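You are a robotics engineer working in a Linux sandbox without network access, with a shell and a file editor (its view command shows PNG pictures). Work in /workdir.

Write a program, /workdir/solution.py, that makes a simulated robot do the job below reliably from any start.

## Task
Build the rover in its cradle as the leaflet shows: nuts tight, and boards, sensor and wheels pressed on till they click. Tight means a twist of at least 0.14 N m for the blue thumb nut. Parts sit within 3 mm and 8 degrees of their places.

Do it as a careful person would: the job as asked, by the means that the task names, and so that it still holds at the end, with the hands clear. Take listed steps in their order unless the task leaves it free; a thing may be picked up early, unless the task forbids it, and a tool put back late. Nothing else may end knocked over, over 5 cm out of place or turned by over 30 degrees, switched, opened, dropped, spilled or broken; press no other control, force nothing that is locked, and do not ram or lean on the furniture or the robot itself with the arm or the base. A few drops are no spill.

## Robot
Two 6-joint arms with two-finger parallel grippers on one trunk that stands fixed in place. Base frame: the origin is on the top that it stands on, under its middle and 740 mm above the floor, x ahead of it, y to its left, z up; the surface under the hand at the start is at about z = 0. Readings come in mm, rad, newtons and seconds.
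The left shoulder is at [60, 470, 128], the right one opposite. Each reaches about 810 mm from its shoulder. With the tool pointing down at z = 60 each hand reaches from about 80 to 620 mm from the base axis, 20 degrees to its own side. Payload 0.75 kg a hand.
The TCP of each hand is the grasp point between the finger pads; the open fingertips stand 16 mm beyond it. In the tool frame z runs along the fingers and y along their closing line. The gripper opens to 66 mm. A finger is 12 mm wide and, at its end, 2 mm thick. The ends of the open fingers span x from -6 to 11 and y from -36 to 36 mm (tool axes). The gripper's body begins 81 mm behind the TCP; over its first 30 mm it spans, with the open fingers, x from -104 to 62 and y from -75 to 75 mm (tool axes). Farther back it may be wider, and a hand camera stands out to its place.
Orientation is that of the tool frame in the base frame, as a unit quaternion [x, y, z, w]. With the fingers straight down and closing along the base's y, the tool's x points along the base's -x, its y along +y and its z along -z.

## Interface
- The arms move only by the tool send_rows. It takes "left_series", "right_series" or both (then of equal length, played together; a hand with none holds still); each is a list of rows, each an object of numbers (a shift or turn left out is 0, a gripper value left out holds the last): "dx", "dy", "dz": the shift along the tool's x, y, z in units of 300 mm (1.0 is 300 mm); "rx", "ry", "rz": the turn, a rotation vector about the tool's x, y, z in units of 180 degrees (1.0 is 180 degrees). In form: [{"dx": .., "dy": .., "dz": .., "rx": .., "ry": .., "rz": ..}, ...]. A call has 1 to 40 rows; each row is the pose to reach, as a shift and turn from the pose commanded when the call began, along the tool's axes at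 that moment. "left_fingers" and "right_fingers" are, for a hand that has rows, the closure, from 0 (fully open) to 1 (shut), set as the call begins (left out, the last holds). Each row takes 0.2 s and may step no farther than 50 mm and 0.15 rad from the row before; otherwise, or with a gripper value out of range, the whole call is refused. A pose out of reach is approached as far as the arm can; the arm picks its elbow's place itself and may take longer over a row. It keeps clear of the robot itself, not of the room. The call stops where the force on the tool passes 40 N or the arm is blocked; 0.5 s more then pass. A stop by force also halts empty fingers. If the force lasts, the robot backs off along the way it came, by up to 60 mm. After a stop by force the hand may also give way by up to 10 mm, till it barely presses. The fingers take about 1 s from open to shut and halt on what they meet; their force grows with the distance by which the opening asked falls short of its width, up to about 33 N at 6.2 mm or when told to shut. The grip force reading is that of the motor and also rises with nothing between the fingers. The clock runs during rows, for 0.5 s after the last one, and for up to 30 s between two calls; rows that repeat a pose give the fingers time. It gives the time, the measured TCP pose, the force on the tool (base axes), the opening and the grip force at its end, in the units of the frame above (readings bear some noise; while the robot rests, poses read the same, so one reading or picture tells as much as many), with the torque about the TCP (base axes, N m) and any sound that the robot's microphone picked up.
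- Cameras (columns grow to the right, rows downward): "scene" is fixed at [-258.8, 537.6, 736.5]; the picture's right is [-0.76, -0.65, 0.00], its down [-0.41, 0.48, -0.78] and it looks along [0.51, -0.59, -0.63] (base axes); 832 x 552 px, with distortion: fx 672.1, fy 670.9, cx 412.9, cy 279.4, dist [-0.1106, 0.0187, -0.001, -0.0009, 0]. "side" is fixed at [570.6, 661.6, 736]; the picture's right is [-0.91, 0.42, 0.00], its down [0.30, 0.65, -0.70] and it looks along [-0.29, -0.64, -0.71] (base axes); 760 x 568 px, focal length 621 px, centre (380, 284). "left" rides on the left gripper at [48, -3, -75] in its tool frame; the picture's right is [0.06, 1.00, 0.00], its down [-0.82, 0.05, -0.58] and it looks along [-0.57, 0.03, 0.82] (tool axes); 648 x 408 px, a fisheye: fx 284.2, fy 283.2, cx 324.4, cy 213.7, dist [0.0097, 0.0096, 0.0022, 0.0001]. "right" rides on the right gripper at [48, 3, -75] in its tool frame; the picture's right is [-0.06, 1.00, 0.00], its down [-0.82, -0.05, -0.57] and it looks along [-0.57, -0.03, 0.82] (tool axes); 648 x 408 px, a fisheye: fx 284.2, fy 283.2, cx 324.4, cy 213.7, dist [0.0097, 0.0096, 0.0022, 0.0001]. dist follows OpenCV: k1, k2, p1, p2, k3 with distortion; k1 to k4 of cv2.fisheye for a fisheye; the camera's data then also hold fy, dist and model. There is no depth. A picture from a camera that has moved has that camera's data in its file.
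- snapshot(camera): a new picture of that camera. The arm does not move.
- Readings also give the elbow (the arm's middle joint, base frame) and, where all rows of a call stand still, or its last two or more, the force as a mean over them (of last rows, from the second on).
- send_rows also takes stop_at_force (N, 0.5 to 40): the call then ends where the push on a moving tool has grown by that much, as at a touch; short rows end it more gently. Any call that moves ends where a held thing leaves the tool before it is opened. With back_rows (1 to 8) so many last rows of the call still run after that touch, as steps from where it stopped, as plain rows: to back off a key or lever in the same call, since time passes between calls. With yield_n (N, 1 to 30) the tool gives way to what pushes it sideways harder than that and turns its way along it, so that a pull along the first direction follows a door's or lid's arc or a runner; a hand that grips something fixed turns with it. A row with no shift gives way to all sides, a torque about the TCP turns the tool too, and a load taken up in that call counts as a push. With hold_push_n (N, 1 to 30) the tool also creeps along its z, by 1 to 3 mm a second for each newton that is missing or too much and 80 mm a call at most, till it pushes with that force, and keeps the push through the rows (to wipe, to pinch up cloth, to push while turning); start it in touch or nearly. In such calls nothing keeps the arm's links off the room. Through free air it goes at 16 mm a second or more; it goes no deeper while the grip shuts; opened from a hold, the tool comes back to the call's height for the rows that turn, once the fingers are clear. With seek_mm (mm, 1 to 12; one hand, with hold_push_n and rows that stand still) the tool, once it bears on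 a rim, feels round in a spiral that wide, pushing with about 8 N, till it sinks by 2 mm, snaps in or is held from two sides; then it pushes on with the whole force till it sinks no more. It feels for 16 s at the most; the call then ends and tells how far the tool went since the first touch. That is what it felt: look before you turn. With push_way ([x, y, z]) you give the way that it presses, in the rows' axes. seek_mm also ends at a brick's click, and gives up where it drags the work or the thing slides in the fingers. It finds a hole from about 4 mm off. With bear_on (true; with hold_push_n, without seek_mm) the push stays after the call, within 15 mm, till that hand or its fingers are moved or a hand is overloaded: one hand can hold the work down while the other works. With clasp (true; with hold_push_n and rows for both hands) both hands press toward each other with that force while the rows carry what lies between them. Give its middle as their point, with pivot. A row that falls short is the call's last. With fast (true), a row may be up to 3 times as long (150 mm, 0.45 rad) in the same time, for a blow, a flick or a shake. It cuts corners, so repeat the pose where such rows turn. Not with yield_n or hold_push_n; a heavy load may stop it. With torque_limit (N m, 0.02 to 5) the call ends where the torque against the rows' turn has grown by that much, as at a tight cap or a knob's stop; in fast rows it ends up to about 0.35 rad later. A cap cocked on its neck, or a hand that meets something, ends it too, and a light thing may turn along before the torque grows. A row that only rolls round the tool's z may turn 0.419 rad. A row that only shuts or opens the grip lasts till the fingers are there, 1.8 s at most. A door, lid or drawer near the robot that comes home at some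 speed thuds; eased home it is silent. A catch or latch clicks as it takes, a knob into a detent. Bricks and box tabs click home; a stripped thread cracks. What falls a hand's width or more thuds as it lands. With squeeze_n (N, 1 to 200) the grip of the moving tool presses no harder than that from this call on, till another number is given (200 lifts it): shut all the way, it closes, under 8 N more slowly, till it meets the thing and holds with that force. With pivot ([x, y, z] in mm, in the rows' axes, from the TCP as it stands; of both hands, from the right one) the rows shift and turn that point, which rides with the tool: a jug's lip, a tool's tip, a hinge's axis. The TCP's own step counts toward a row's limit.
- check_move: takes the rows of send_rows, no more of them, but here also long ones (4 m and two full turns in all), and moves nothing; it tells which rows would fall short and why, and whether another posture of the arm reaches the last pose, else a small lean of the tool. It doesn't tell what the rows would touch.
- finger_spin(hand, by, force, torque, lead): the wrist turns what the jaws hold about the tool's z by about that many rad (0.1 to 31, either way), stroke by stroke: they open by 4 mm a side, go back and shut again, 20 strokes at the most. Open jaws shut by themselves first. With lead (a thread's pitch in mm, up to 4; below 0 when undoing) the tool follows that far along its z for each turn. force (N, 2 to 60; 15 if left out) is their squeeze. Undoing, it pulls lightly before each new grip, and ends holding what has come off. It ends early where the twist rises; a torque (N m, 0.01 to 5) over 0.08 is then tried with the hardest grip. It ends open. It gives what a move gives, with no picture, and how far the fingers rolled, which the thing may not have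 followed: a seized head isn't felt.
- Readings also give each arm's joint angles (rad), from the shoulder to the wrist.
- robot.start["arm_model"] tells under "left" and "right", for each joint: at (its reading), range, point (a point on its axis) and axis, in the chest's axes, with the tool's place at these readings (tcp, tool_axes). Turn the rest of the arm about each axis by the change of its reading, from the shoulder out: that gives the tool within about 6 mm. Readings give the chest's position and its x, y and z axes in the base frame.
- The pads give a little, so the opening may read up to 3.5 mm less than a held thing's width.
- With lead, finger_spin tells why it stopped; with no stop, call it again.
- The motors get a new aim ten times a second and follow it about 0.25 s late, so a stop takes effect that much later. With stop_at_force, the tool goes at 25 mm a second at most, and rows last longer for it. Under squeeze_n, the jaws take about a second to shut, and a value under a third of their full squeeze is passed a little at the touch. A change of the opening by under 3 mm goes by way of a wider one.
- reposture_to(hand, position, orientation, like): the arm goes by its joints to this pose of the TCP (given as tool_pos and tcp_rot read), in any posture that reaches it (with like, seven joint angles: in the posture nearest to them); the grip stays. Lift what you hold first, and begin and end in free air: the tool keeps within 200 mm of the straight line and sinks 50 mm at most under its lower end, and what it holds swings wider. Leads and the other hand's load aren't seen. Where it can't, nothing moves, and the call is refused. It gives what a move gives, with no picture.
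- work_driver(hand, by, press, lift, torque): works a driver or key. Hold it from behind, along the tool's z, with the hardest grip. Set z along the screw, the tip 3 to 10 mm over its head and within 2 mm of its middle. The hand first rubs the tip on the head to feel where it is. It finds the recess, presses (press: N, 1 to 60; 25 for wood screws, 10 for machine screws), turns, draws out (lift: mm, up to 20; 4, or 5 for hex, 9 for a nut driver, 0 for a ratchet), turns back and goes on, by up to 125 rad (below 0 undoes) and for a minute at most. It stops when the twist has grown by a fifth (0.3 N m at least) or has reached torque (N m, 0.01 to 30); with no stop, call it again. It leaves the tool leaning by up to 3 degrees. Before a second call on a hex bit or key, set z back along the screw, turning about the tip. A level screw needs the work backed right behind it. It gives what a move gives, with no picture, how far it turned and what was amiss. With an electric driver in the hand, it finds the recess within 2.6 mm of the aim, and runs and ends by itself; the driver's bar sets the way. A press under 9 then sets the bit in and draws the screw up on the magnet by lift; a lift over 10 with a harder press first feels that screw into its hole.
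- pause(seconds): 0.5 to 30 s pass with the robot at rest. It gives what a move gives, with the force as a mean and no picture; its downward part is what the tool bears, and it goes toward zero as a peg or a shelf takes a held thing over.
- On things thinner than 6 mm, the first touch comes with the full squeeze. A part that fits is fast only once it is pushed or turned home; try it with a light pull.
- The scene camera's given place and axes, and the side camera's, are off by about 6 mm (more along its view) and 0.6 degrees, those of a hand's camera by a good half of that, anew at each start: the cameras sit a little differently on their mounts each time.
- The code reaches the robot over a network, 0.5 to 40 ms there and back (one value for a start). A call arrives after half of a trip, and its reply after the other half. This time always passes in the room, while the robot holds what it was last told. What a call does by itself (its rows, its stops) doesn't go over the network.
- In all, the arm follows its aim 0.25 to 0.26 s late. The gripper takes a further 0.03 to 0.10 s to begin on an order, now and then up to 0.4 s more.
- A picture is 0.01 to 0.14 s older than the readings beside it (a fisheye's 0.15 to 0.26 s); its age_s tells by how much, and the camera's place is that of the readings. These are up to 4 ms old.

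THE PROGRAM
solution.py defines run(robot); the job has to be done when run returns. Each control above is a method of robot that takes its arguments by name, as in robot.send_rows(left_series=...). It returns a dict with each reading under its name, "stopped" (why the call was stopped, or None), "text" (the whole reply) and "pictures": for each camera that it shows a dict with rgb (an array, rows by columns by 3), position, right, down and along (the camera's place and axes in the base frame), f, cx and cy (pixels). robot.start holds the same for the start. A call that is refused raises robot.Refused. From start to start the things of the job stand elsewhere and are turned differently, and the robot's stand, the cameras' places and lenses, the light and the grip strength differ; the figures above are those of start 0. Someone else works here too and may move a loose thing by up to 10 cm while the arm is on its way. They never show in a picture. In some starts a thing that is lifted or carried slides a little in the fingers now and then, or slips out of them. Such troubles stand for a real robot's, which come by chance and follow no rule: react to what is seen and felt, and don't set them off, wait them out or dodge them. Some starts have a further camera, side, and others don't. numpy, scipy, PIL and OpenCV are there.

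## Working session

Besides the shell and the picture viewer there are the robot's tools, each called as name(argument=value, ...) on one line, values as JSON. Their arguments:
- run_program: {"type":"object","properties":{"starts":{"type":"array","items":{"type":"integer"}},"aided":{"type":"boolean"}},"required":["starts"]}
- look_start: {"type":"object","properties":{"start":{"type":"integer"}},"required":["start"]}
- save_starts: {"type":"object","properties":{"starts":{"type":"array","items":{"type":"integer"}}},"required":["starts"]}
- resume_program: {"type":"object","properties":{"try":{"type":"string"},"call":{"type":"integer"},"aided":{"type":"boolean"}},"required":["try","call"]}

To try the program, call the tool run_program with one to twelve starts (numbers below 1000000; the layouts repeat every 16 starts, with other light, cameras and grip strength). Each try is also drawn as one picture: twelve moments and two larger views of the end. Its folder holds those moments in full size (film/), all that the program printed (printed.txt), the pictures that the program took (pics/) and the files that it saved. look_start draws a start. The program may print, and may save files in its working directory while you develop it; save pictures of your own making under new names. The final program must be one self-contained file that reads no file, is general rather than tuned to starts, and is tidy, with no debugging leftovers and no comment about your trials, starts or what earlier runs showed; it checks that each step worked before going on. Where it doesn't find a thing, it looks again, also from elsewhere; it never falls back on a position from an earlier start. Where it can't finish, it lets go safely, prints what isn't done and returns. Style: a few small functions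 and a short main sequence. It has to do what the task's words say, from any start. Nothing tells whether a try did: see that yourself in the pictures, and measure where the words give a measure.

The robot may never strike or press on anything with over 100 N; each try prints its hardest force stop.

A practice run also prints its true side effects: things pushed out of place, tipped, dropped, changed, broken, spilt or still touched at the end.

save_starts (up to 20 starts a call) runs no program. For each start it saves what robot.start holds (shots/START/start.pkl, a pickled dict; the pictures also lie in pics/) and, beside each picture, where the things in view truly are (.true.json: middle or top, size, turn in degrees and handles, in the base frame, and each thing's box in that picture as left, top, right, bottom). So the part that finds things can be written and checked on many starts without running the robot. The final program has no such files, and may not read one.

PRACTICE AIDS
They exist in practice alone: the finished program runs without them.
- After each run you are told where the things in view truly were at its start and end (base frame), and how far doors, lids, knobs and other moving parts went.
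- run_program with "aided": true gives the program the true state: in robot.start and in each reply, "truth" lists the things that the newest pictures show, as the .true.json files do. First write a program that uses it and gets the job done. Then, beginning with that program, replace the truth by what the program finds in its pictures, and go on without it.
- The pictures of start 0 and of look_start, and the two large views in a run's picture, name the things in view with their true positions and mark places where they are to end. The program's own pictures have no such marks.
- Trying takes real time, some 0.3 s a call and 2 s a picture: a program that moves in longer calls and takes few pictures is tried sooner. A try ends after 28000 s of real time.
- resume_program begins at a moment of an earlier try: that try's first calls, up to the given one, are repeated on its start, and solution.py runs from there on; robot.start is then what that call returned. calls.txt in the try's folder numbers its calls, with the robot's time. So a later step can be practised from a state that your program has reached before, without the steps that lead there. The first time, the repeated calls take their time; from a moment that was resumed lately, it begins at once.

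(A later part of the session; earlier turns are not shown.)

```bash
cd /workdir && ls dev dev/src && wc -l dev/src/*.py && cat dev/src/1_geometry.py dev/src/2_view.py
```

```text
dev:
__pycache__
asm.pkl
build.sh
cal2.py
cal_a.py
cal_c.py
cal_c2.py
cal_f.py
cal_p.py
ch.pkl
chk.py
dbg.py
ed.py
ex.py
lay.py
lib.py
m.png
m2.png
rep.sh
rover.py
sc.py
src
t1.py
t2.py
t3.py
t4.py
tools.py
vis.py
whole.py

dev/src:
1_geometry.py
2_view.py
3_parts.py
4_arm.py
5_bench.py
6_plan.py
7_skills.py
  170 dev/src/1_geometry.py
  188 dev/src/2_view.py
  161 dev/src/3_parts.py
  222 dev/src/4_arm.py
  159 dev/src/5_bench.py
   98 dev/src/6_plan.py
  291 dev/src/7_skills.py
 1289 total
"""Builds the rover of the leaflet. Lengths are in mm, poses are 4 x 4 matrices."""
from contextlib import suppress
from dataclasses import dataclass
from functools import cached_property, lru_cache
from itertools import chain, islice, product

import cv2
import numpy as np
from scipy.optimize import least_squares
from scipy.spatial.transform import Rotation

inv, norm = np.linalg.inv, np.linalg.norm
Z = np.array([0., 0, 1])


class Setback(Exception):
    """A step did not work out."""


# ---------------------------------------------------------------- poses

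def pose(position=(0, 0, 0), rotvec=(0, 0, 0)):
    T = np.eye(4)
    T[:3, :3] = cv2.Rodrigues(np.array(rotvec, float))[0]
    T[:3, 3] = position
    return T


def shift(x=0, y=0, z=0):
    return pose((x, y, z))


def turn(x=0, y=0, z=0):
    """A rotation, given as a rotation vector in degrees."""
    return pose(rotvec=np.radians([x, y, z]))


def rotvec(T):
    return Rotation.from_matrix(T[:3, :3]).as_rotvec()


def apply(T, points):
    return np.asarray(points) @ T[:3, :3].T + T[:3, 3]


def difference(A, B):
    """Shift and rotation vector, in the outer axes, that take pose B to pose A."""
    return np.r_[A[:3, 3] - B[:3, 3], rotvec(A[:3, :3] @ B[:3, :3].T)]


def moved(T, step):
    out = pose(rotvec=step[3:]) @ T
    out[:3, 3] = T[:3, 3] + step[:3]
    return out


def unit(v):
    return v / (norm(v, axis=-1, keepdims=True) + 1e-12)


def doubt(mm, degrees, axes=np.eye(4)):
    """The information matrix of a pose that is known to so many mm and degrees in the given axes."""
    spread = np.r_[np.ones(3) * mm, np.ones(3) * np.radians(degrees)]
    R = np.kron(np.eye(2), axes[:3, :3])
    return R @ np.diag(spread ** -2) @ R.T


# ---------------------------------------------------------------- shapes

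COLOURS = {
    "table": (105, 125, 135), "red": (185, 40, 28), "black": (38, 34, 32), "wood": (185, 145, 90),
    "yellow": (185, 150, 20), "steel": (150, 145, 140), "white": (200, 195, 182), "blue": (25, 70, 140),
    "orange": (185, 80, 25), "green": (30, 105, 50), "purple": (75, 35, 110), "mint": (55, 145, 90),
    "hole": (45, 45, 45), "vague": (0, 0, 0)}
PALETTE = np.array(list(COLOURS.values()), np.float32)
VAGUE = len(COLOURS) - 1
OPPONENT = np.array([[.2, .2, .2], [.7, -.7, 0], [.4, .4, -.8]], np.float32)


def prism(colour, outline, low, high, axis=2, top=None):
    """A convex outline drawn out along an axis, tapering to another outline if one is given."""
    rings = [np.roll(np.c_[ring, np.full(len(ring), level)], axis + 1, axis=1)
             for ring, level in ((outline, low), (outline if top is None else top, high))]
    order = 1 if cv2.contourArea(np.float32(outline), True) > 0 else -1
    return list(COLOURS).index(colour), rings[0][::order], rings[1][::order]


def arc(a, b, radius, start=0, sweep=345, count=24):
    angles = np.radians(np.linspace(start, start + sweep, count))
    return np.c_[a + radius * np.cos(angles), b + radius * np.sin(angles)]


def oblong(x0, x1, y0, y1, radius=0):
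    (x0, x1), (y0, y1), r = sorted((x0, x1)), sorted((y0, y1)), radius
    corners = [(x1 - r, y1 - r), (x0 + r, y1 - r), (x0 + r, y0 + r), (x1 - r, y0 + r)]
    return np.vstack([arc(*c, r, 90 * k, 90, 4 if r else 1) for k, c in enumerate(corners)])


def box(colour, x0, x1, y0, y1, z0, z1, radius=0):
    return prism(colour, oblong(x0, x1, y0, y1, radius), z0, z1)


def bevelled(colour, wide, narrow, low, high, bevel):
    return [prism(colour, narrow, low, low + bevel, top=wide), prism(colour, wide, low + bevel, high - bevel),
            prism(colour, wide, high - bevel, high, top=narrow)]


def cushion(colour, x0, x1, half_width, height, radius):
    cut = .586 * radius
    return bevelled(colour, oblong(x0, x1, -half_width, half_width, radius),
                    oblong(x0 + cut, x1 - cut, cut - half_width, half_width - cut, radius - cut), 0, height, cut)


def rod(colour, a, b, radius, low, high, axis=2):
    return prism(colour, arc(a, b, radius * 1.005), low, high, axis)


class Shape:
    """A rigid set of coloured convex prisms, with sample points along their edges."""

    def __init__(self, prisms, spacing=1.5):
        self.prisms = prisms
        self.colours = np.array([p[0] for p in prisms])
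        planes, samples = [], []
        for index, (colour, low, high) in enumerate(prisms):
            up = unit(np.cross(low[1] - low[0], low[2] - low[1]))
            sides = unit(np.cross(np.roll(low, -1, 0) - low, high - low))
            planes.append(np.c_[np.vstack([sides, up, -up]), np.r_[(sides * low).sum(1), up @ high[0], -up @ low[0]]])
            ups = np.tile(up, (len(low), 1))
            start = np.vstack([low, high, low])
            run = np.vstack([np.roll(low, -1, 0), np.roll(high, -1, 0), high]) - start
            faces = np.c_[np.vstack([sides] * 3), np.vstack([-ups, ups, np.roll(sides, 1, 0)])]
            counts = (norm(run, axis=1) / spacing + .77).astype(int) * (colour != VAGUE)
            edge = np.repeat(np.arange(len(run)), counts)
            share = (np.arange(len(edge)) - (np.cumsum(counts) - counts)[edge] + .5) / counts[edge]
            samples.append(np.c_[start[edge] + run[edge] * share[:, None], unit(run[edge]), faces[edge],
                                 np.full(len(edge), index)])
        self.planes = planes
        self.points, self.tangents, self.face_a, self.face_b, owner = np.split(np.vstack(samples), [3, 6, 9, 12], 1)
        self.owner = owner[:, 0].astype(int)
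        corners = [np.vstack(p[1:]) for p in prisms]
        self.middles = np.array([(c.min(0) + c.max(0)) / 2 for c in corners])
        self.radii = np.array([norm(c - m, axis=1).max() for c, m in zip(corners, self.middles)])

    def joined(self, other, T):
        return Shape(self.prisms + [(colour, apply(T, low), apply(T, high)) for colour, low, high in other.prisms])

    def gap(self, T, points, most):
        """About how close the points come to the shape when it has pose T."""
        points = apply(inv(T), points)
        beside = norm(self.middles - np.clip(self.middles, points.min(0), points.max(0)), axis=1) - self.radii
        return min([most] + [(self.planes[k][:, :3] @ points.T - self.planes[k][:, 3:]).max(0).min()
                             for k in np.flatnonzero(beside < most)])

    def cast(self, T, eye, rays):
        """Depth and colour of what unit rays from the eye meet when the shape has pose T."""
        eye, rays = apply(inv(T), eye), rays @ T[:3, :3]
        depth, colour = np.full(len(rays), np.inf), np.zeros(len(rays), int)
        offsets = self.middles - eye
        close = (offsets ** 2).sum(1) - np.maximum(rays @ offsets.T, 0) ** 2 < self.radii ** 2
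        for index in np.flatnonzero(close.any(0)):
            which, planes = np.flatnonzero(close[:, index]), self.planes[index]
            slope = planes[:, :3] @ rays[which].T + 1e-12
            reach = (planes[:, 3] - planes[:, :3] @ eye)[:, None] / slope
            enter, leave = np.where(slope < 0, reach, 0).max(0), np.where(slope > 0, reach, np.inf).min(0)
            hit = (enter < leave) & (enter < depth[which])
            depth[which[hit]], colour[which[hit]] = enter[hit], self.colours[index]
        return depth, colour


# ---------------------------------------------------------------- pictures

SPOT_COLOURS = {    # least and most hue (from magenta on), saturation and value
    "red": ((15, .45, 60), (42, 1, 999)), "orange": ((43, .62, 60), (62, 1, 999)), "yellow": ((67, .62, 70), (92, 1, 999)),
    "green": ((125, .35, 35), (195, 1, 999)), "blue": ((228, .52, 45), (262, 1, 999)), "purple": ((282, .3, 35), (335, 1, 999)),
    "white": ((0, 0, 105), (150, .3, 999)), "black": ((0, 0, 0), (360, .45, 72))}


def tint(rgb):
    """Colour coordinates in which shading counts little."""
    level = rgb.mean(-1, keepdims=True) + 20
    return np.concatenate([rgb @ OPPONENT[1:].T / level, .5 * np.log(level)], -1)


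@dataclass
class Match:
    pose: np.ndarray
    score: float
    information: np.ndarray = None


def best(matches):
    return max(matches, key=lambda match: match.score, default=Match(None, 0))


class View:
    """A picture of a hand camera, with the camera's pose and the things (shape, pose) that may block the sight."""

    def __init__(self, picture, camera, blinds=()):
        self.picture, self.camera, self.eye, self.blinds = picture, camera, camera[:3, 3], list(blinds)
        self.rgb = cv2.GaussianBlur(np.ascontiguousarray(picture["rgb"], np.float32), (0, 0), .6)
        self.features = self.rgb @ OPPONENT.T
        self.focal = np.array([picture["f"], picture["fy"]])
        self.centre = np.array([picture["cx"], picture["cy"]])
        self.lens = np.r_[picture["dist"][::-1], 1]

    def project(self, points):
        points = (points - self.eye) @ self.camera[:3, :3]
        radius = norm(points[..., :2], axis=-1, keepdims=True) + 1e-9
        angle = np.arctan2(radius, points[..., 2:])
        return self.centre + self.focal * points[..., :2] * angle * np.polyval(self.lens, angle ** 2) / radius

    def rays(self, pixels):
        flat = (pixels - self.centre) / self.focal
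        angle = radius = norm(flat, axis=-1, keepdims=True) + 1e-9
        for _ in range(5):
            angle = radius / np.polyval(self.lens, angle ** 2)
        return np.concatenate([flat * np.sin(angle) / radius, np.cos(angle)], -1) @ self.camera[:3, :3].T

    def shows(self, pixels, margin=4):
        inside = ((pixels > margin) & (pixels < np.array(self.rgb.shape[1::-1]) - margin)).all(-1)
        return inside & (norm((pixels - self.centre) / self.focal, axis=-1) < 1.08)

    def cast(self, scene, pixels):
        rays = self.rays(pixels)
        depths, colours = map(np.array, zip(*[shape.cast(T, self.eye, rays) for shape, T in [*scene, *self.blinds]]))
        return depths.min(0), colours[depths.argmin(0), np.arange(len(rays))]

    def outline(self, shape, T, others):
        """The shape's visible colour edges: points, pixels, outward normals and expected colour steps."""
        sight = shape.points - apply(inv(T), self.eye)
        which = np.flatnonzero((sight * shape.face_a).sum(1) * (sight * shape.face_b).sum(1) < 0)
        which = which[self.shows(self.project(apply(T, shape.points[which])))]
        points = apply(T, shape.points[which])
        pixels = self.project(points)
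        along = self.project(points + .1 * shape.tangents[which] @ T[:3, :3].T) - pixels
        normals = unit(along[:, ::-1] * [1, -1])
        outward = self.project(points + .1 * (shape.face_a + shape.face_b)[which] @ T[:3, :3].T) - pixels
        normals *= np.sign((normals * outward).sum(1))[:, None]
        depth, colour = self.cast([(shape, T), *others], np.vstack([pixels + k * normals for k in (0, -1.2, 1.2, 3)]))
        (_, inner, outer, beyond), own = colour.reshape(4, len(which)), shape.colours[shape.owner[which]]
        keep = (depth[:len(which)] > norm(points - self.eye, axis=1) - .5) & (inner == own)
        keep &= (outer != own) & (beyond != own) & (outer != VAGUE) & (beyond != VAGUE)
        return points[keep], pixels[keep], normals[keep], unit((PALETTE[outer] - PALETTE[own])[keep] @ OPPONENT.T)

    def edge_offsets(self, pixels, normals, steps, reach):
        """How far along each normal the expected colour step lies, and how clear it is (0 to 1)."""
        offsets = np.arange(-reach - 2, reach + 3)
        line = pixels[:, None] + offsets[:, None] * normals[:, None]
        across = (normals[:, ::-1] * [1, -1])[:, None]
        profile = sum(cv2.remap(self.features, (line + k * across).astype(np.float32), None, cv2.INTER_CUBIC,
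                                borderMode=cv2.BORDER_REPLICATE) for k in (-1, 0, 1)) / 3
        gradient = profile[:, 2:] - profile[:, :-2]
        size = norm(gradient, axis=2)
        before, here, after = size[:, :-2], size[:, 1:-1], size[:, 2:]
        agreement = (gradient[:, 1:-1] * steps[:, None]).sum(2) / (here + 1e-6)
        clarity = np.clip((agreement - .3) / .4, 0, 1) * here ** 2 / (here ** 2 + 100)
        clarity *= (here >= before) & (here > after) & (here > 4)
        peak = np.arange(len(pixels)), (clarity * here ** .3 * (1 - .5 * (offsets[2:-2] / (reach + 1)) ** 2)).argmax(1)
        fraction = (before - after)[peak] / (2 * (before - 2 * here + after)[peak] - 1e-6)
        return offsets[2:-2][peak[1]] + np.clip(fraction, -.5, .5), clarity[peak]

    def sensitivity(self, points, T, normals):
        """Pixels that edge points move along their normals for each of the six motions of pose T."""
        pixels = self.project(points)
        slope = np.stack([((self.project(points + d) - pixels) * normals).sum(1) * 100 for d in np.eye(3) / 100], 1)
        return np.c_[slope, np.cross(points - T[:3, 3], slope)]

    def fit(self, shape, guess, prior, others=(), widest=12, start=None):
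        """Pull the shape onto the picture's edges, looking as many pixels around as widest says."""
        T = guess if start is None else start
        for reach in [r for r in (24, 16, 12, 8, 5, 3, 2) if r <= widest]:
            points, pixels, normals, steps = self.outline(shape, T, others)
            if len(points) < 10:
                return Match(guess, 0)
            offsets, clarity = self.edge_offsets(pixels, normals, steps, reach)
            J, step = self.sensitivity(points, T, normals), np.zeros(6)
            pull = prior @ difference(guess, T)
            for scale in np.geomspace(reach * .7, max(reach * .15, .45), 6):
                weight = clarity / (1 + ((offsets - J @ step) / scale / 1.5) ** 2) ** 2 / (2 * scale) ** 2
                information = J.T @ (J * weight[:, None])
                step = np.linalg.solve(information + prior, J.T @ (weight * offsets) + pull)
            T = moved(T, step)
        return Match(T, np.mean((abs(offsets - J @ step) < 1) & (clarity > .2)), information)

    @cached_property
    def balanced(self):
        """The picture with its colours scaled so that the table has its usual one."""
        pixels = self.rgb[:170:3, 170:-170:3].reshape(-1, 3)
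        table = pixels[(pixels[:, 0] < pixels[:, 1]) & (pixels[:, 0] > 45)]
        return self.rgb * PALETTE[0] / np.median(np.vstack([table, PALETTE[0]]), 0)

    def ground(self, pixel, height):
        ray = self.rays(pixel)
        return self.eye + ray * (height - self.eye[2]) / min(ray[2], -.01)

    def bare(self, points):
        """Whether the picture shows plain table at all of the points."""
        pixels = self.project(points).astype(int)
        return self.shows(pixels).all() and abs(tint(self.balanced[pixels[:, 1], pixels[:, 0]]) - tint(PALETTE[0]))[:, :2].max() < .09

    def patches(self, colour):
        """Middle and area, in pixels, of each patch of this colour."""
        hsv = cv2.cvtColor(self.balanced, cv2.COLOR_RGB2HSV)
        hsv[..., 0] = (hsv[..., 0] + 30) % 360
        mask = cv2.inRange(hsv, *SPOT_COLOURS[colour])
        count, labels = cv2.connectedComponents(cv2.dilate(mask, np.ones((4, 4))))
        areas, *sums = (np.bincount(labels[rows, columns], weights, count) for weights in (None, columns, rows))
        return [(np.array(total) / area, area) for area, *total in zip(areas, *sums) if area > 20]

    def likeness(self, part, T, others, patch=None):
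        """How well the picture agrees with the part at pose T, or moved from there onto a patch of its colour."""
        corners = self.project(apply(T, part.shape.points[::5]))
        low, high = np.clip([corners.min(0) - 6, corners.max(0) + 6], 0, self.rgb.shape[1::-1]).astype(int)
        step = int(np.prod(high - low) ** .5 / 30) + 1
        grid = np.mgrid[low[0] - step:high[0] + 2 * step:step, low[1] - step:high[1] + 2 * step:step].T
        pixels = grid.reshape(-1, 2)
        depth, colour = part.shape.cast(T, self.eye, self.rays(pixels))
        near = cv2.dilate(np.isfinite(depth).astype(np.uint8).reshape(grid.shape[:2]), np.ones((5, 5))).ravel() > 0
        if patch:
            own = pixels[colour == list(COLOURS).index(part.colour)]
            if not .25 * len(own) < patch[1] / step ** 2 < 2 * len(own):
                return Match(T, 0)
            height = apply(T, part.shape.points).mean(0)[2]
            T = pose(self.ground(patch[0], height) - self.ground(own.mean(0), height)) @ T
            pixels = pixels + (patch[0] - own.mean(0)).round().astype(int)
        seen = near & (colour != VAGUE) & self.shows(pixels)
        seen[seen] = self.cast(others, pixels[seen])[0] >= depth[seen]
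        if len(set(colour[seen])) < 2:
            return Match(T, 0)
        real, ideal = (unit((t - t.mean(0)).ravel()) for t in (tint(self.balanced[pixels[seen, 1], pixels[seen, 0]]),
                                                               tint(PALETTE[colour[seen]])))
        return Match(T, real @ ideal * (seen.sum() / (near & (colour != VAGUE)).sum()) ** .3)

    def refine(self, part, guesses, others, prior):
        """The best of the likeliest guesses, each fitted to the edges and judged by both edges and colours."""
        matches = []
        for guess in sorted(guesses, key=lambda guess: -guess.score)[:4]:
            if guess.score > .4:
                match = self.fit(part.shape, guess.pose, prior, others, min(part.shape.radii.max() / 5 + 3, 24))
                match.score = self.likeness(part, match.pose, others).score * match.score ** .5
                matches.append(match)
        return best(matches)

    def find(self, part, others, prior):
        """Matches of the part, lying on the table, to each patch of its colour."""
        middle = part.shape.points.mean(0)
        for patch in self.patches(part.colour):
            spot = self.ground(patch[0], 10)
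            size = patch[1] ** .5 * norm(spot - self.eye) / self.focal[0] / part.shape.radii.max()
            if .2 < size < 2.5 and norm(spot - self.eye) < 520:
                poses = [turn(z=yaw) @ rest for rest in part.rests for yaw in ROUND
                         if yaw < 360 / len(part.turns) or abs(rest[2, 2]) < .5]
                poses = [pose(self.ground(patch[0], apply(T, middle)[2]) - apply(T, middle)) @ T for T in poses]
                yield self.refine(part, [self.likeness(part, T, (), patch) for T in poses], others, prior)
```

```bash
cd /workdir && cat dev/src/3_parts.py dev/src/4_arm.py
```

```text
# ---------------------------------------------------------------- the kit

SIDES = (-1, 1)
DOWN = turn(y=180)
FINGERTIP = (3.4, 0, 16.4)
PLATE_HEIGHT = 34
MIDDLE = 11.6
STUDS = (MIDDLE - 58, MIDDLE + 58)
POSTS = list(product((-31, 31), (-16, 16)))
THREAD = 4.9    # how far a nut runs down its stud
TIGHT = .14     # N m
ROUND = range(0, 360, 15)


@dataclass(eq=False)
class Part:
    """A part's frame has its origin in the middle of its underside; it goes into its seat along -z."""
    name: str
    shape: Shape
    colour: str                  # what it is spotted by
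    seat: np.ndarray = None      # its place on the chassis
    travel: float = 0            # from the first touch to the seat
    handle: tuple = (0, 0, 0)    # where the fingers hold it, closing along y
    width: float = 0
    pitches: tuple = range(-40, 31, 10)
    turns: tuple = (0,)          # turns about z that leave it the same
    rests: tuple = (np.eye(4),)  # the ways it can lie on the table
    tilt: float = .5             # how many degrees it may be off those
    fastening: str = ""
    crown: tuple = None          # where a fingertip presses it home, if the grip must not
    pose: np.ndarray = None      # where it was last seen

    def grips(self, leans=(0,)):
        flips = (0,) if 180 in self.turns else (0, 180)
        return [shift(*self.handle) @ turn(z=flip) @ turn(y=pitch) @ turn(x=lean) @ DOWN @ shift(-3, 0, -12)
                for pitch, flip, lean in product(self.pitches, flips, leans)]


def pocket(x0, x1, y0, y1, height, wall=2.4):
    y0, y1 = sorted((y0, y1))
    section = np.array([(wall, 0), (0, 0), (0, height - 1.7), (1.15, height), (wall, height)])
    return ([prism("black", section * [s, 1] + [y, 0], x0 - wall, x1 + wall, 0) for s, y in zip(SIDES, (y0, y1))] +
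            [prism("black", (section * [s, 1] + [x, 0])[:, ::-1], y0 - wall, y1 + wall, 1)
             for s, x in zip(SIDES, (x0, x1))])


def chassis():
    outline = np.vstack([[(-63.5, 55), (-86.5, 33.9), (-86.5, -33.9), (-63.5, -55)],
                         arc(80.7, -49.2, 5.8, -90, 90, 5), arc(80.7, 49.2, 5.8, 0, 90, 5)])
    prisms = [prism("red", outline, -4.3, 0), *pocket(-81.85, -63.1, -23.35, 23.35, 4.5),
              *pocket(-22.95, 46.25, -17.6, 17.6, 5.6)]
    for s, x in zip(SIDES, STUDS):
        prisms += [*pocket(6.05, 72.25, s * 32.9, s * 52.2, 6.6, 2.6), box("black", 61.8, 73.9, s * 28.8, s * 31.2, 0, 15.4),
                   rod("vague", x, 0, 2.2, 0, 28.6), rod("steel", x, 0, 2.5, 28.6, 36.5)]
    return Part("chassis", Shape(prisms, 2), "red", rests=(shift(z=PLATE_HEIGHT),))


def motor(side):
    can = np.vstack([arc(0, 11.1, 10, start, 96, 6) for start in (42, 222)])
    shape = Shape([*cushion("yellow", -4.3, 32.5, 9.15, 22.2, 2.2), prism("yellow", oblong(-8, 8, 1.45, 20.75, 1), -11.6, -4.3, 0),
                   prism("steel", can, -27.4, -11.6, 0), prism("black", can, -32.5, -27.4, 0),
                   rod("white", 11.1, 21.6, 2.45, *sorted((side * 9.15, side * 22.8)), 1)], 1)
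    return Part(f"{hand_of(side)} motor", shape, "yellow", shift(39.1, side * 42.5), 6.6, (6, 0, 14), 18.6)


def battery():
    shape = Shape([*cushion("blue", -33.8, 33.8, 16.75, 17.85, 5.2), box("white", -25.1, 25.1, -11.05, 11.05, 17.75, 17.95)], 1.2)
    return Part("battery", shape, "blue", shift(MIDDLE), 5.6, (0, 0, 12), 34, turns=(0, 180))


def sleeve(name, x):
    shape = Shape([rod("white", 0, 0, 6.55, 0, 22.6), rod("hole", 0, 0, 2.95, 22.5, 22.62)], .8)
    return Part(name, shape, "white", shift(x), 36.6, (0, 0, 14), 13, turns=ROUND)


def deck():
    shape = Shape([box("white", -70, 70, -28, 28, 0, 5, 7.4), box("white", 28, 58, -52, 52, 0, 5, 4),
                   *[rod("hole", s * 58, 0, 2.9, 4.9, 5.02) for s in SIDES],
                   *[rod("black", *at, 3.4, 5, 9) for at in POSTS], *[rod("black", *at, 1.36, 9, 13.5) for at in POSTS]])
    return Part("deck", shape, "white", shift(MIDDLE, 0, 22.5), 14, (5, 0, 3.5), 56, tilt=5)


def nut(name, x):
    shape = Shape([rod("blue", 0, 0, 10.75, 4, 13), rod("blue", 0, 0, 6.2, 0, 4), rod("black", 0, 0, 2.5, 12.9, 13.02)], .7)
    return Part(name, shape, "blue", shift(x, 0, 27.5 + THREAD), 4.2, (-1.5, 0, 7.5), 22, turns=ROUND, fastening="thread")


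def sensor():
    shape = Shape([box("orange", -8.9, 9, -22.9, 22.9, 0, 6.2), box("orange", 4.1, 9, -22.9, 22.9, 6.2, 27.9),
                   box("blue", 2.2, 4.1, -22.6, 22.6, 7.2, 27.4), *[rod("steel", s * 13.1, 17, 8, -9.2, 2.2, 0) for s in SIDES],
                   *[rod("vague", s * 13.1, 17, 7, -9.3, -9.2, 0) for s in SIDES]], 1)
    return Part("sensor", shape, "orange", shift(-72.5), 4.5, (2.5, 0, 20), 45.8, fastening="click")


def controller():
    shape = Shape([box("green", -36, 36, -27, 27, 0, 1.6, 2), box("steel", 22.2, 37.6, -7.1, 7.1, 1.6, 8.6),
                   *[box("black", -23.4, 23.4, s * 21.4, s * 27, 1.6, 10) for s in SIDES],
                   *[rod("table", *at, 1.77, 1.5, 1.62) for at in POSTS]], 1.2)
    return Part("controller", shape, "green", shift(MIDDLE, 0, 31.5), 4.5, (0, 0, 6.5), 54, fastening="click")


def shield():
    shape = Shape([box("purple", -30, 30, -27, 27, 8.4, 10, 2), box("black", 7.5, 23.8, -7.9, 7.9, 10, 17.6),
                   *[box("mint", -11.85, 11.85, s * 19.4, s * 26.9, 10, 19.9) for s in SIDES],
                   *[box("vague", -23, 23, s * 22, s * 26, 0, 8.4) for s in SIDES],
                   *[rod("vague", -18, s * 6, 4, 10, 19) for s in SIDES]], 1.2)
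    return Part("shield", shape, "purple", shift(MIDDLE, 0, 35.6), 7.3, (0, 0, 13), 54, fastening="click", crown=(-1, 0, 10))


def wheel(side):
    shape = Shape([*bevelled("black", arc(0, 0, 28.15), arc(0, 0, 26.8), 0, 19.2, 1.5),
                   rod("yellow", 0, 0, 21.6, -.1, 0), rod("yellow", 0, 0, 21.6, 19.2, 19.3)])
    return Part(f"{hand_of(side)} wheel", shape, "black", shift(60.5, side * 59, 11.1) @ turn(x=-90 * side), 7,
                (4, 0, 9.6), 56, pitches=(-90, -100, -80), turns=ROUND, rests=(shift(z=28) @ turn(x=90),), fastening="click")


def hand_of(side):
    return "left" if side > 0 else "right"


@lru_cache(None)
def fingers(opening):
    half = opening / 2
    return Shape([piece for s in SIDES for piece in (
        prism("black", oblong(-18.1, 16.5, s * (half + 4.9), s * (half + 26)), -29.6, 16.4,
              top=oblong(-1.6, 8.4, s * (half + .4), s * (half + 2.3))),
        box("vague", -32, 24, s * (half + 4.9), s * (half + 36), -90, -29.6))], 1)


@lru_cache(None)
def hand_points(opening):
    """Points on the fingers, and on the rest of the hand."""
    body = [box("black", x0, x1, y0, y1, -111, -81) for x0, x1 in ((-104, -50), (0, 62)) for y0, y1 in ((-75, -25), (25, 75))]
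    behind = [box("black", -125, 62, -25, 25, -150, -81), box("black", -35, 35, -35, 35, -235, -111)]
    solid = [(1, low, high) for _, low, high in fingers(opening).prisms]
    return Shape(solid, 3).points, Shape(body + behind, 12).points


def furniture():
    """The pole and the feet of the arms."""
    return Shape([rod("black", 0, 0, 53, 0, 50), prism("black", arc(0, 0, 42), 50, 100, top=arc(-5, 0, 33)),
                  prism("black", arc(-10, 0, 25), 100, 500, top=arc(-140, 0, 25)),
                  *[rod("black", 60, s * 470, *size) for s in SIDES for size in ((100, 0, 95), (50, 95, 160))]], 50)


def cradle():
    return Shape([box("wood", -100, 100, -50, 50, -36, -29), box("wood", -58, 24, -77, 77, -36, -29),
                  box("wood", -93, 93, -20, 20, -36, 0), *[box("wood", x, x + 14, -62, 62, -36, 2) for x in (-46, 9)]], 50)


def leaflet():
    return Part("leaflet", Shape([prism("white", np.array([(0, 0), (0, 8), (265, 180), (265, 172)]), -210, 210, 1)], 6), "white")


def kit():
    """The parts in the leaflet's order."""
    ends = list(zip(("front", "rear"), STUDS))
    return [*map(motor, SIDES), battery(), *[sleeve(f"{end} sleeve", x) for end, x in ends], deck(),
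            *[nut(f"{end} nut", x) for end, x in ends], sensor(), controller(), shield(), *map(wheel, SIDES)]


# ---------------------------------------------------------------- arms

AXES = np.eye(3)[[2, 1, 1, 2, 1, 2]]
LINKS = np.array([(0, 0, 0), (0, 0, 0), (59.55, 0, 300), (0, 0, 300), (0, 0, 0), (0, 0, 199.75)])
LIMITS = np.array([(-2.9, -1.7, .25, -2.9, .15, -2.98), (2.9, 1.19, 3.0, 2.9, 2.15, 2.98)])
STIFFNESS = np.array([55, 200, 190, 48, 55, 12]) * 1000.    # N mm per rad
MOUNTS = {"left": pose((48.4, -2.9, -74.3), (-.4903, -.4616, 1.4603)),
          "right": pose((47.8, 2.4, -75.7), (-.4694, -.4981, 1.575))}


class Arm:
    """One arm, steered by its joints. True angles are the readings plus offsets, which are found by calibration."""

    def __init__(self, robot, side):
        self.robot, self.side, self.name = robot, side, hand_of(side)
        self.shoulder = np.array([60., 470 * side, 128])
        self.signs = np.array([-side, 1, 1, -side, 1, -side])
        self.offsets, self.mount = np.zeros(6), MOUNTS[self.name]
        self.sense, self.sounds = np.zeros(6), ""
        self.part = self.hold = self.first_hold = None

    def frames(self, angles):
        frames = [shift(*self.shoulder)]
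        for link, axis, angle in zip(LINKS, AXES, angles):
            frames.append(frames[-1] @ pose(link, axis * angle))
        return frames[1:]

    def forward(self, angles):
        return self.frames(angles)[-1]

    def jacobian(self, angles):
        frames = np.array(self.frames(angles))
        axes = np.einsum("kij,kj->ki", frames[:, :3, :3], AXES)
        return np.c_[np.cross(axes, frames[-1, :3, 3] - frames[:, :3, 3]), axes].T

    def inverse(self, T, least_bend=.22):
        """Angles for a tool pose. Where the elbow would have to be too straight, the tool leans about its tip."""
        tip, (upper, fore) = apply(T, (0, 0, 12)), norm(LINKS[2:4], axis=1)
        hand, span = apply(T, -LINKS[5]) - tip, self.shoulder - tip
        reach = (upper + fore) * np.cos((least_bend + self.offsets[2]) / 2)
        widest = np.arccos(np.clip((span @ span + hand @ hand - reach ** 2) / (2 * norm(span) * norm(hand)), -1, 1))
        lean = max(np.arccos(unit(hand) @ unit(span)) - widest, 0)
        T = pose(tip, unit(np.cross(hand, span)) * lean) @ pose(-tip) @ T
        wrist = apply(T, -LINKS[5]) - self.shoulder
        bend = np.arccos(np.clip((wrist @ wrist - upper ** 2 - fore ** 2) / (2 * upper * fore), -1, 1))
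        kink, swing = np.arctan2(LINKS[2, 0], LINKS[2, 2]), np.arctan2(wrist[1], wrist[0])
        lift = np.arctan2(norm(wrist[:2]), wrist[2]) - np.arctan2(fore * np.sin(bend), upper + fore * np.cos(bend))
        R = pose(rotvec=(0, -lift - bend, 0)) @ pose(rotvec=(0, 0, -swing)) @ T
        return np.array([swing, lift - kink, bend + kink, np.arctan2(R[1, 2], R[0, 2]), np.arctan2(norm(R[:2, 2]), R[2, 2]),
                         np.arctan2(R[2, 1], -R[2, 0])])

    def allows(self, angles):
        return ((LIMITS[0] < angles - self.offsets) & (angles - self.offsets < LIMITS[1])).all()

    @property
    def tool(self):
        return self.forward(self.reading + self.offsets)

    @property
    def aim(self):
        return self.forward(self.aimed)

    def order(self, angles, sense):
        """The command that brings the joints to these angles against weight and friction, turning in that sense."""
        fore = 300 * np.sin(angles[1] + angles[2])
        sag = np.array([0, .043 * (306 * np.sin(angles[1] + .2) + fore), .036 * fore, 0, 0, 0])
        friction = np.array([5, 0, 0, 4, 5, 8]) + [0, .65, .85, 0, 0, 0] * sag
        return angles - self.offsets + (friction * sense - sag) / 1000

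    def take(self, reply):
        coarse = np.delete(reply[f"{self.name}_joint angles"], 2) * self.signs
        J, rest = self.jacobian(coarse)[:3], reply[f"{self.name}_tool_pos"] - self.forward(coarse)[:3, 3]
        self.reading = coarse + J.T @ np.linalg.solve(J @ J.T + 300 ** 2 * np.eye(3), rest)
        self.torque, self.opening = reply[f"{self.name}_torque"][2], reply[f"{self.name}_grip_width"]
        self.reply, self.sounds = reply, self.sounds + (reply.get("heard") or "")

    def restart(self, reply):
        """Take up a known command where the arm stands in free air."""
        position, quaternion = reply[f"{self.name}_tool_pos"], reply[f"{self.name}_tcp_rot"]
        self.aimed = self.command = self.inverse(pose(position, Rotation.from_quat(quaternion).as_rotvec()))
        self.repeat()

    def repeat(self):
        T = self.forward(self.command)
        self.take(self.robot.reposture_to(hand=self.name, position=T[:3, 3].tolist(),
                                          orientation=Rotation.from_matrix(T[:3, :3]).as_quat().tolist(),
                                          like=np.insert(self.command * self.signs, 2, 0).tolist()))

    def settle(self):
        """Take up a known command again after a stop."""
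        self.stay()
        self.command = self.order(self.aimed, 0)
        self.repeat()

    def series(self, commands):
        steps = [inv(self.forward(self.command)) @ self.forward(q) for q in commands]
        rows = [np.r_[T[:3, 3] / 300, rotvec(T) / np.pi].tolist() for T in steps]
        return {f"{self.name}_series": [dict(zip(("dx", "dy", "dz", "rx", "ry", "rz"), row)) for row in rows]}

    def may_reach(self, T):
        """Whether the robot lets the tool go to T, and a little nearer to its own foot."""
        nearer = pose(4 * unit(self.shoulder * (1, 1, 0) - T[:3, 3])) @ shift(z=-3) @ T
        return "no clear posture" not in self.robot.check_move(**self.series([self.order(self.inverse(nearer), 0)]))["text"]

    def send(self, commands, **options):
        rows = [self.command]
        for command in commands:
            poses = [self.forward(q) for q in np.linspace(rows[-1], command, 5)]
            steps = np.array([difference(a, b) for a, b in zip(poses, poses[1:])])
            count = int(4 * max(norm(steps[:, :3], axis=1).max() / 42, norm(steps[:, 3:], axis=1).max() / .14)) + 1
            rows += list(np.linspace(rows[-1], command, count + 1)[1:])
        for first in range(1, len(rows), 40):
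            self.take(self.robot.send_rows(**self.series(rows[first:first + 40]), **options))
            self.command = rows[first:first + 40][-1]
            if self.reply["stopped"] or "out of reach" in self.reply["text"]:
                self.command, self.aimed = self.reading, self.reading + self.offsets
                raise Setback(f"the {self.name} arm was stopped")

    def roll(self, angle, rows=1):
        return self.leg(np.r_[self.aimed[:5], angle + self.offsets[5]], rows)

    def twists(self, angle, push):
        """Roll the wrist to this angle bit by bit, bearing down with the push, and give the torque after each bit."""
        self.stay()
        for stop in np.linspace(self.reading[5], angle, 19)[1:]:
            self.send([q + self.load(-push * Z) for q in self.roll(stop, 2)])
            yield self.torque

    def leg(self, angles, rows=1):
        """Commands for a straight move of the joints from the last aim to a new one."""
        start, self.aimed = self.aimed, angles
        self.sense = np.where(abs(angles - start) > .001, np.sign(angles - start), np.sign(self.sense) / 2)
        return [self.order(q, self.sense) for q in np.linspace(start, angles, rows + 1)[1:]]

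    def line(self, T, step=20):
        """Commands for a straight move of the tool, in steps of so many mm."""
        start = self.aim
        change = difference(T, start)
        count = int(norm(change[:3]) / 20) + 1
        rows = int(norm(change[:3]) / count / step) + 1
        return [q for k in range(count) for q in self.leg(self.inverse(moved(start, change * (k + 1) / count)), rows)]

    def move(self, commands, **options):
        self.send(commands + self.leg(self.aimed, 2), **options)

    def approach(self, T, way):
        """Back off and come to T along the way with every joint running steadily, which repeats to a fraction of a mm."""
        far, near, end = (self.inverse(pose(-way * distance) @ T) for distance in (10, 5, 0))
        sense = np.where(abs(end - far) > .002, np.sign(end - far), (1, 1, 1, -1, -1, 1))
        run_up = near - sense * np.maximum(sense * (near - far), .008)
        back = self.line(pose(way * (way @ (T[:3, 3] - self.aim[:3, 3]) - 10)) @ self.aim)
        self.move(back + self.leg(run_up) * 2 + self.leg(near, 5) + self.leg(end, 4))

    def open(self, opening, squeeze=200):
        self.send([self.command] * 2, squeeze_n=squeeze, **{f"{self.name}_fingers": float(np.clip(1 - opening / 66, 0, 1))})

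    def level(self, height):
        """Bring the tool to a height that it has nearly got to."""
        for _ in range(4):
            if abs(height - self.tool[2, 3]) > 1.5:
                self.stay()
                self.move(self.leg(self.aimed + self.nudge(Z) * (height - self.tool[2, 3]), 3))

    def rise(self, height):
        self.move(self.line(shift(z=height) @ self.aim, 6))

    def facing(self, point):
        """Upright axes at the point, with x leading away from the shoulder."""
        x, y, _ = point - self.shoulder
        return pose(point, (0, 0, np.arctan2(y, x)))

    def gaze(self, point, distance, pitch=0, roll=0, slant=0):
        """The tool pose that has the point in the free half of the camera's picture."""
        axes = self.facing(point) @ turn(x=slant) @ turn(y=pitch) @ turn(z=roll) @ DOWN
        return axes @ pose(apply(turn(y=-18), (0, 0, -distance)) - self.mount[:3, 3])

    def look(self):
        picture = self.robot.snapshot(camera=self.name)["pictures"][self.name]
        return View(picture, self.tool @ self.mount, [(fingers(round(self.opening)), self.tool)])

    def find_fingers(self):
        """Place the camera on the hand by where the open fingers show in its picture."""
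        view = self.look()
        view.blinds = []
        match = best(view.fit(fingers(66), self.tool, doubt(4, .35), (), 24, self.tool @ shift(x, y))
                     for x, y in product((-5, 0, 5), repeat=2))
        if match.score > .5:
            self.mount = inv(match.pose) @ view.camera

    def nudge(self, way):
        """Joint steps for a mm along the way, by the fewest joints, so that the others stay stuck where they are."""
        J = self.jacobian(self.aimed)[:3] * ((0, 1, 0, 0, 0, 0) if abs(way[2]) > .7 else (0, 0, 0, 1, 1, 0))
        step = np.linalg.lstsq(J, way, rcond=None)[0]
        return step / (way @ J @ step)

    def load(self, force):
        """How far the joints must be told beyond where they are to bear on something with this force."""
        return self.jacobian(self.aimed)[:3].T @ force / STIFFNESS

    def stay(self):
        self.aimed, self.sense = self.reading + self.offsets, np.zeros(6)

    def ease(self):
        self.stay()
        self.move([])

    def press(self, way, force, shake, aside=0):
        """Build up a force on what the tool touches while the wrist shakes by up to so many rad, and ease off again."""
        load = self.load(force * way + aside)
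        firm = self.order(self.reading + self.offsets, np.sign(self.nudge(way).round(5)))
        self.send([firm + load * min(k / 10, 1) + shake * np.sin(k / 6) * np.array([0, 0, 0, np.cos(k), np.sin(k), 2 * np.sin(.6 * k)])
                   for k in range(1, 20)])
        self.ease()

    def click(self, way):
        """Push along the way, harder and harder, until something is heard."""
        for _ in range(12):
            if not self.sounds:
                self.send([self.command + self.load(more * way) for more in (.6, 1.2, 1.8, 1.8)])
        self.ease()
```

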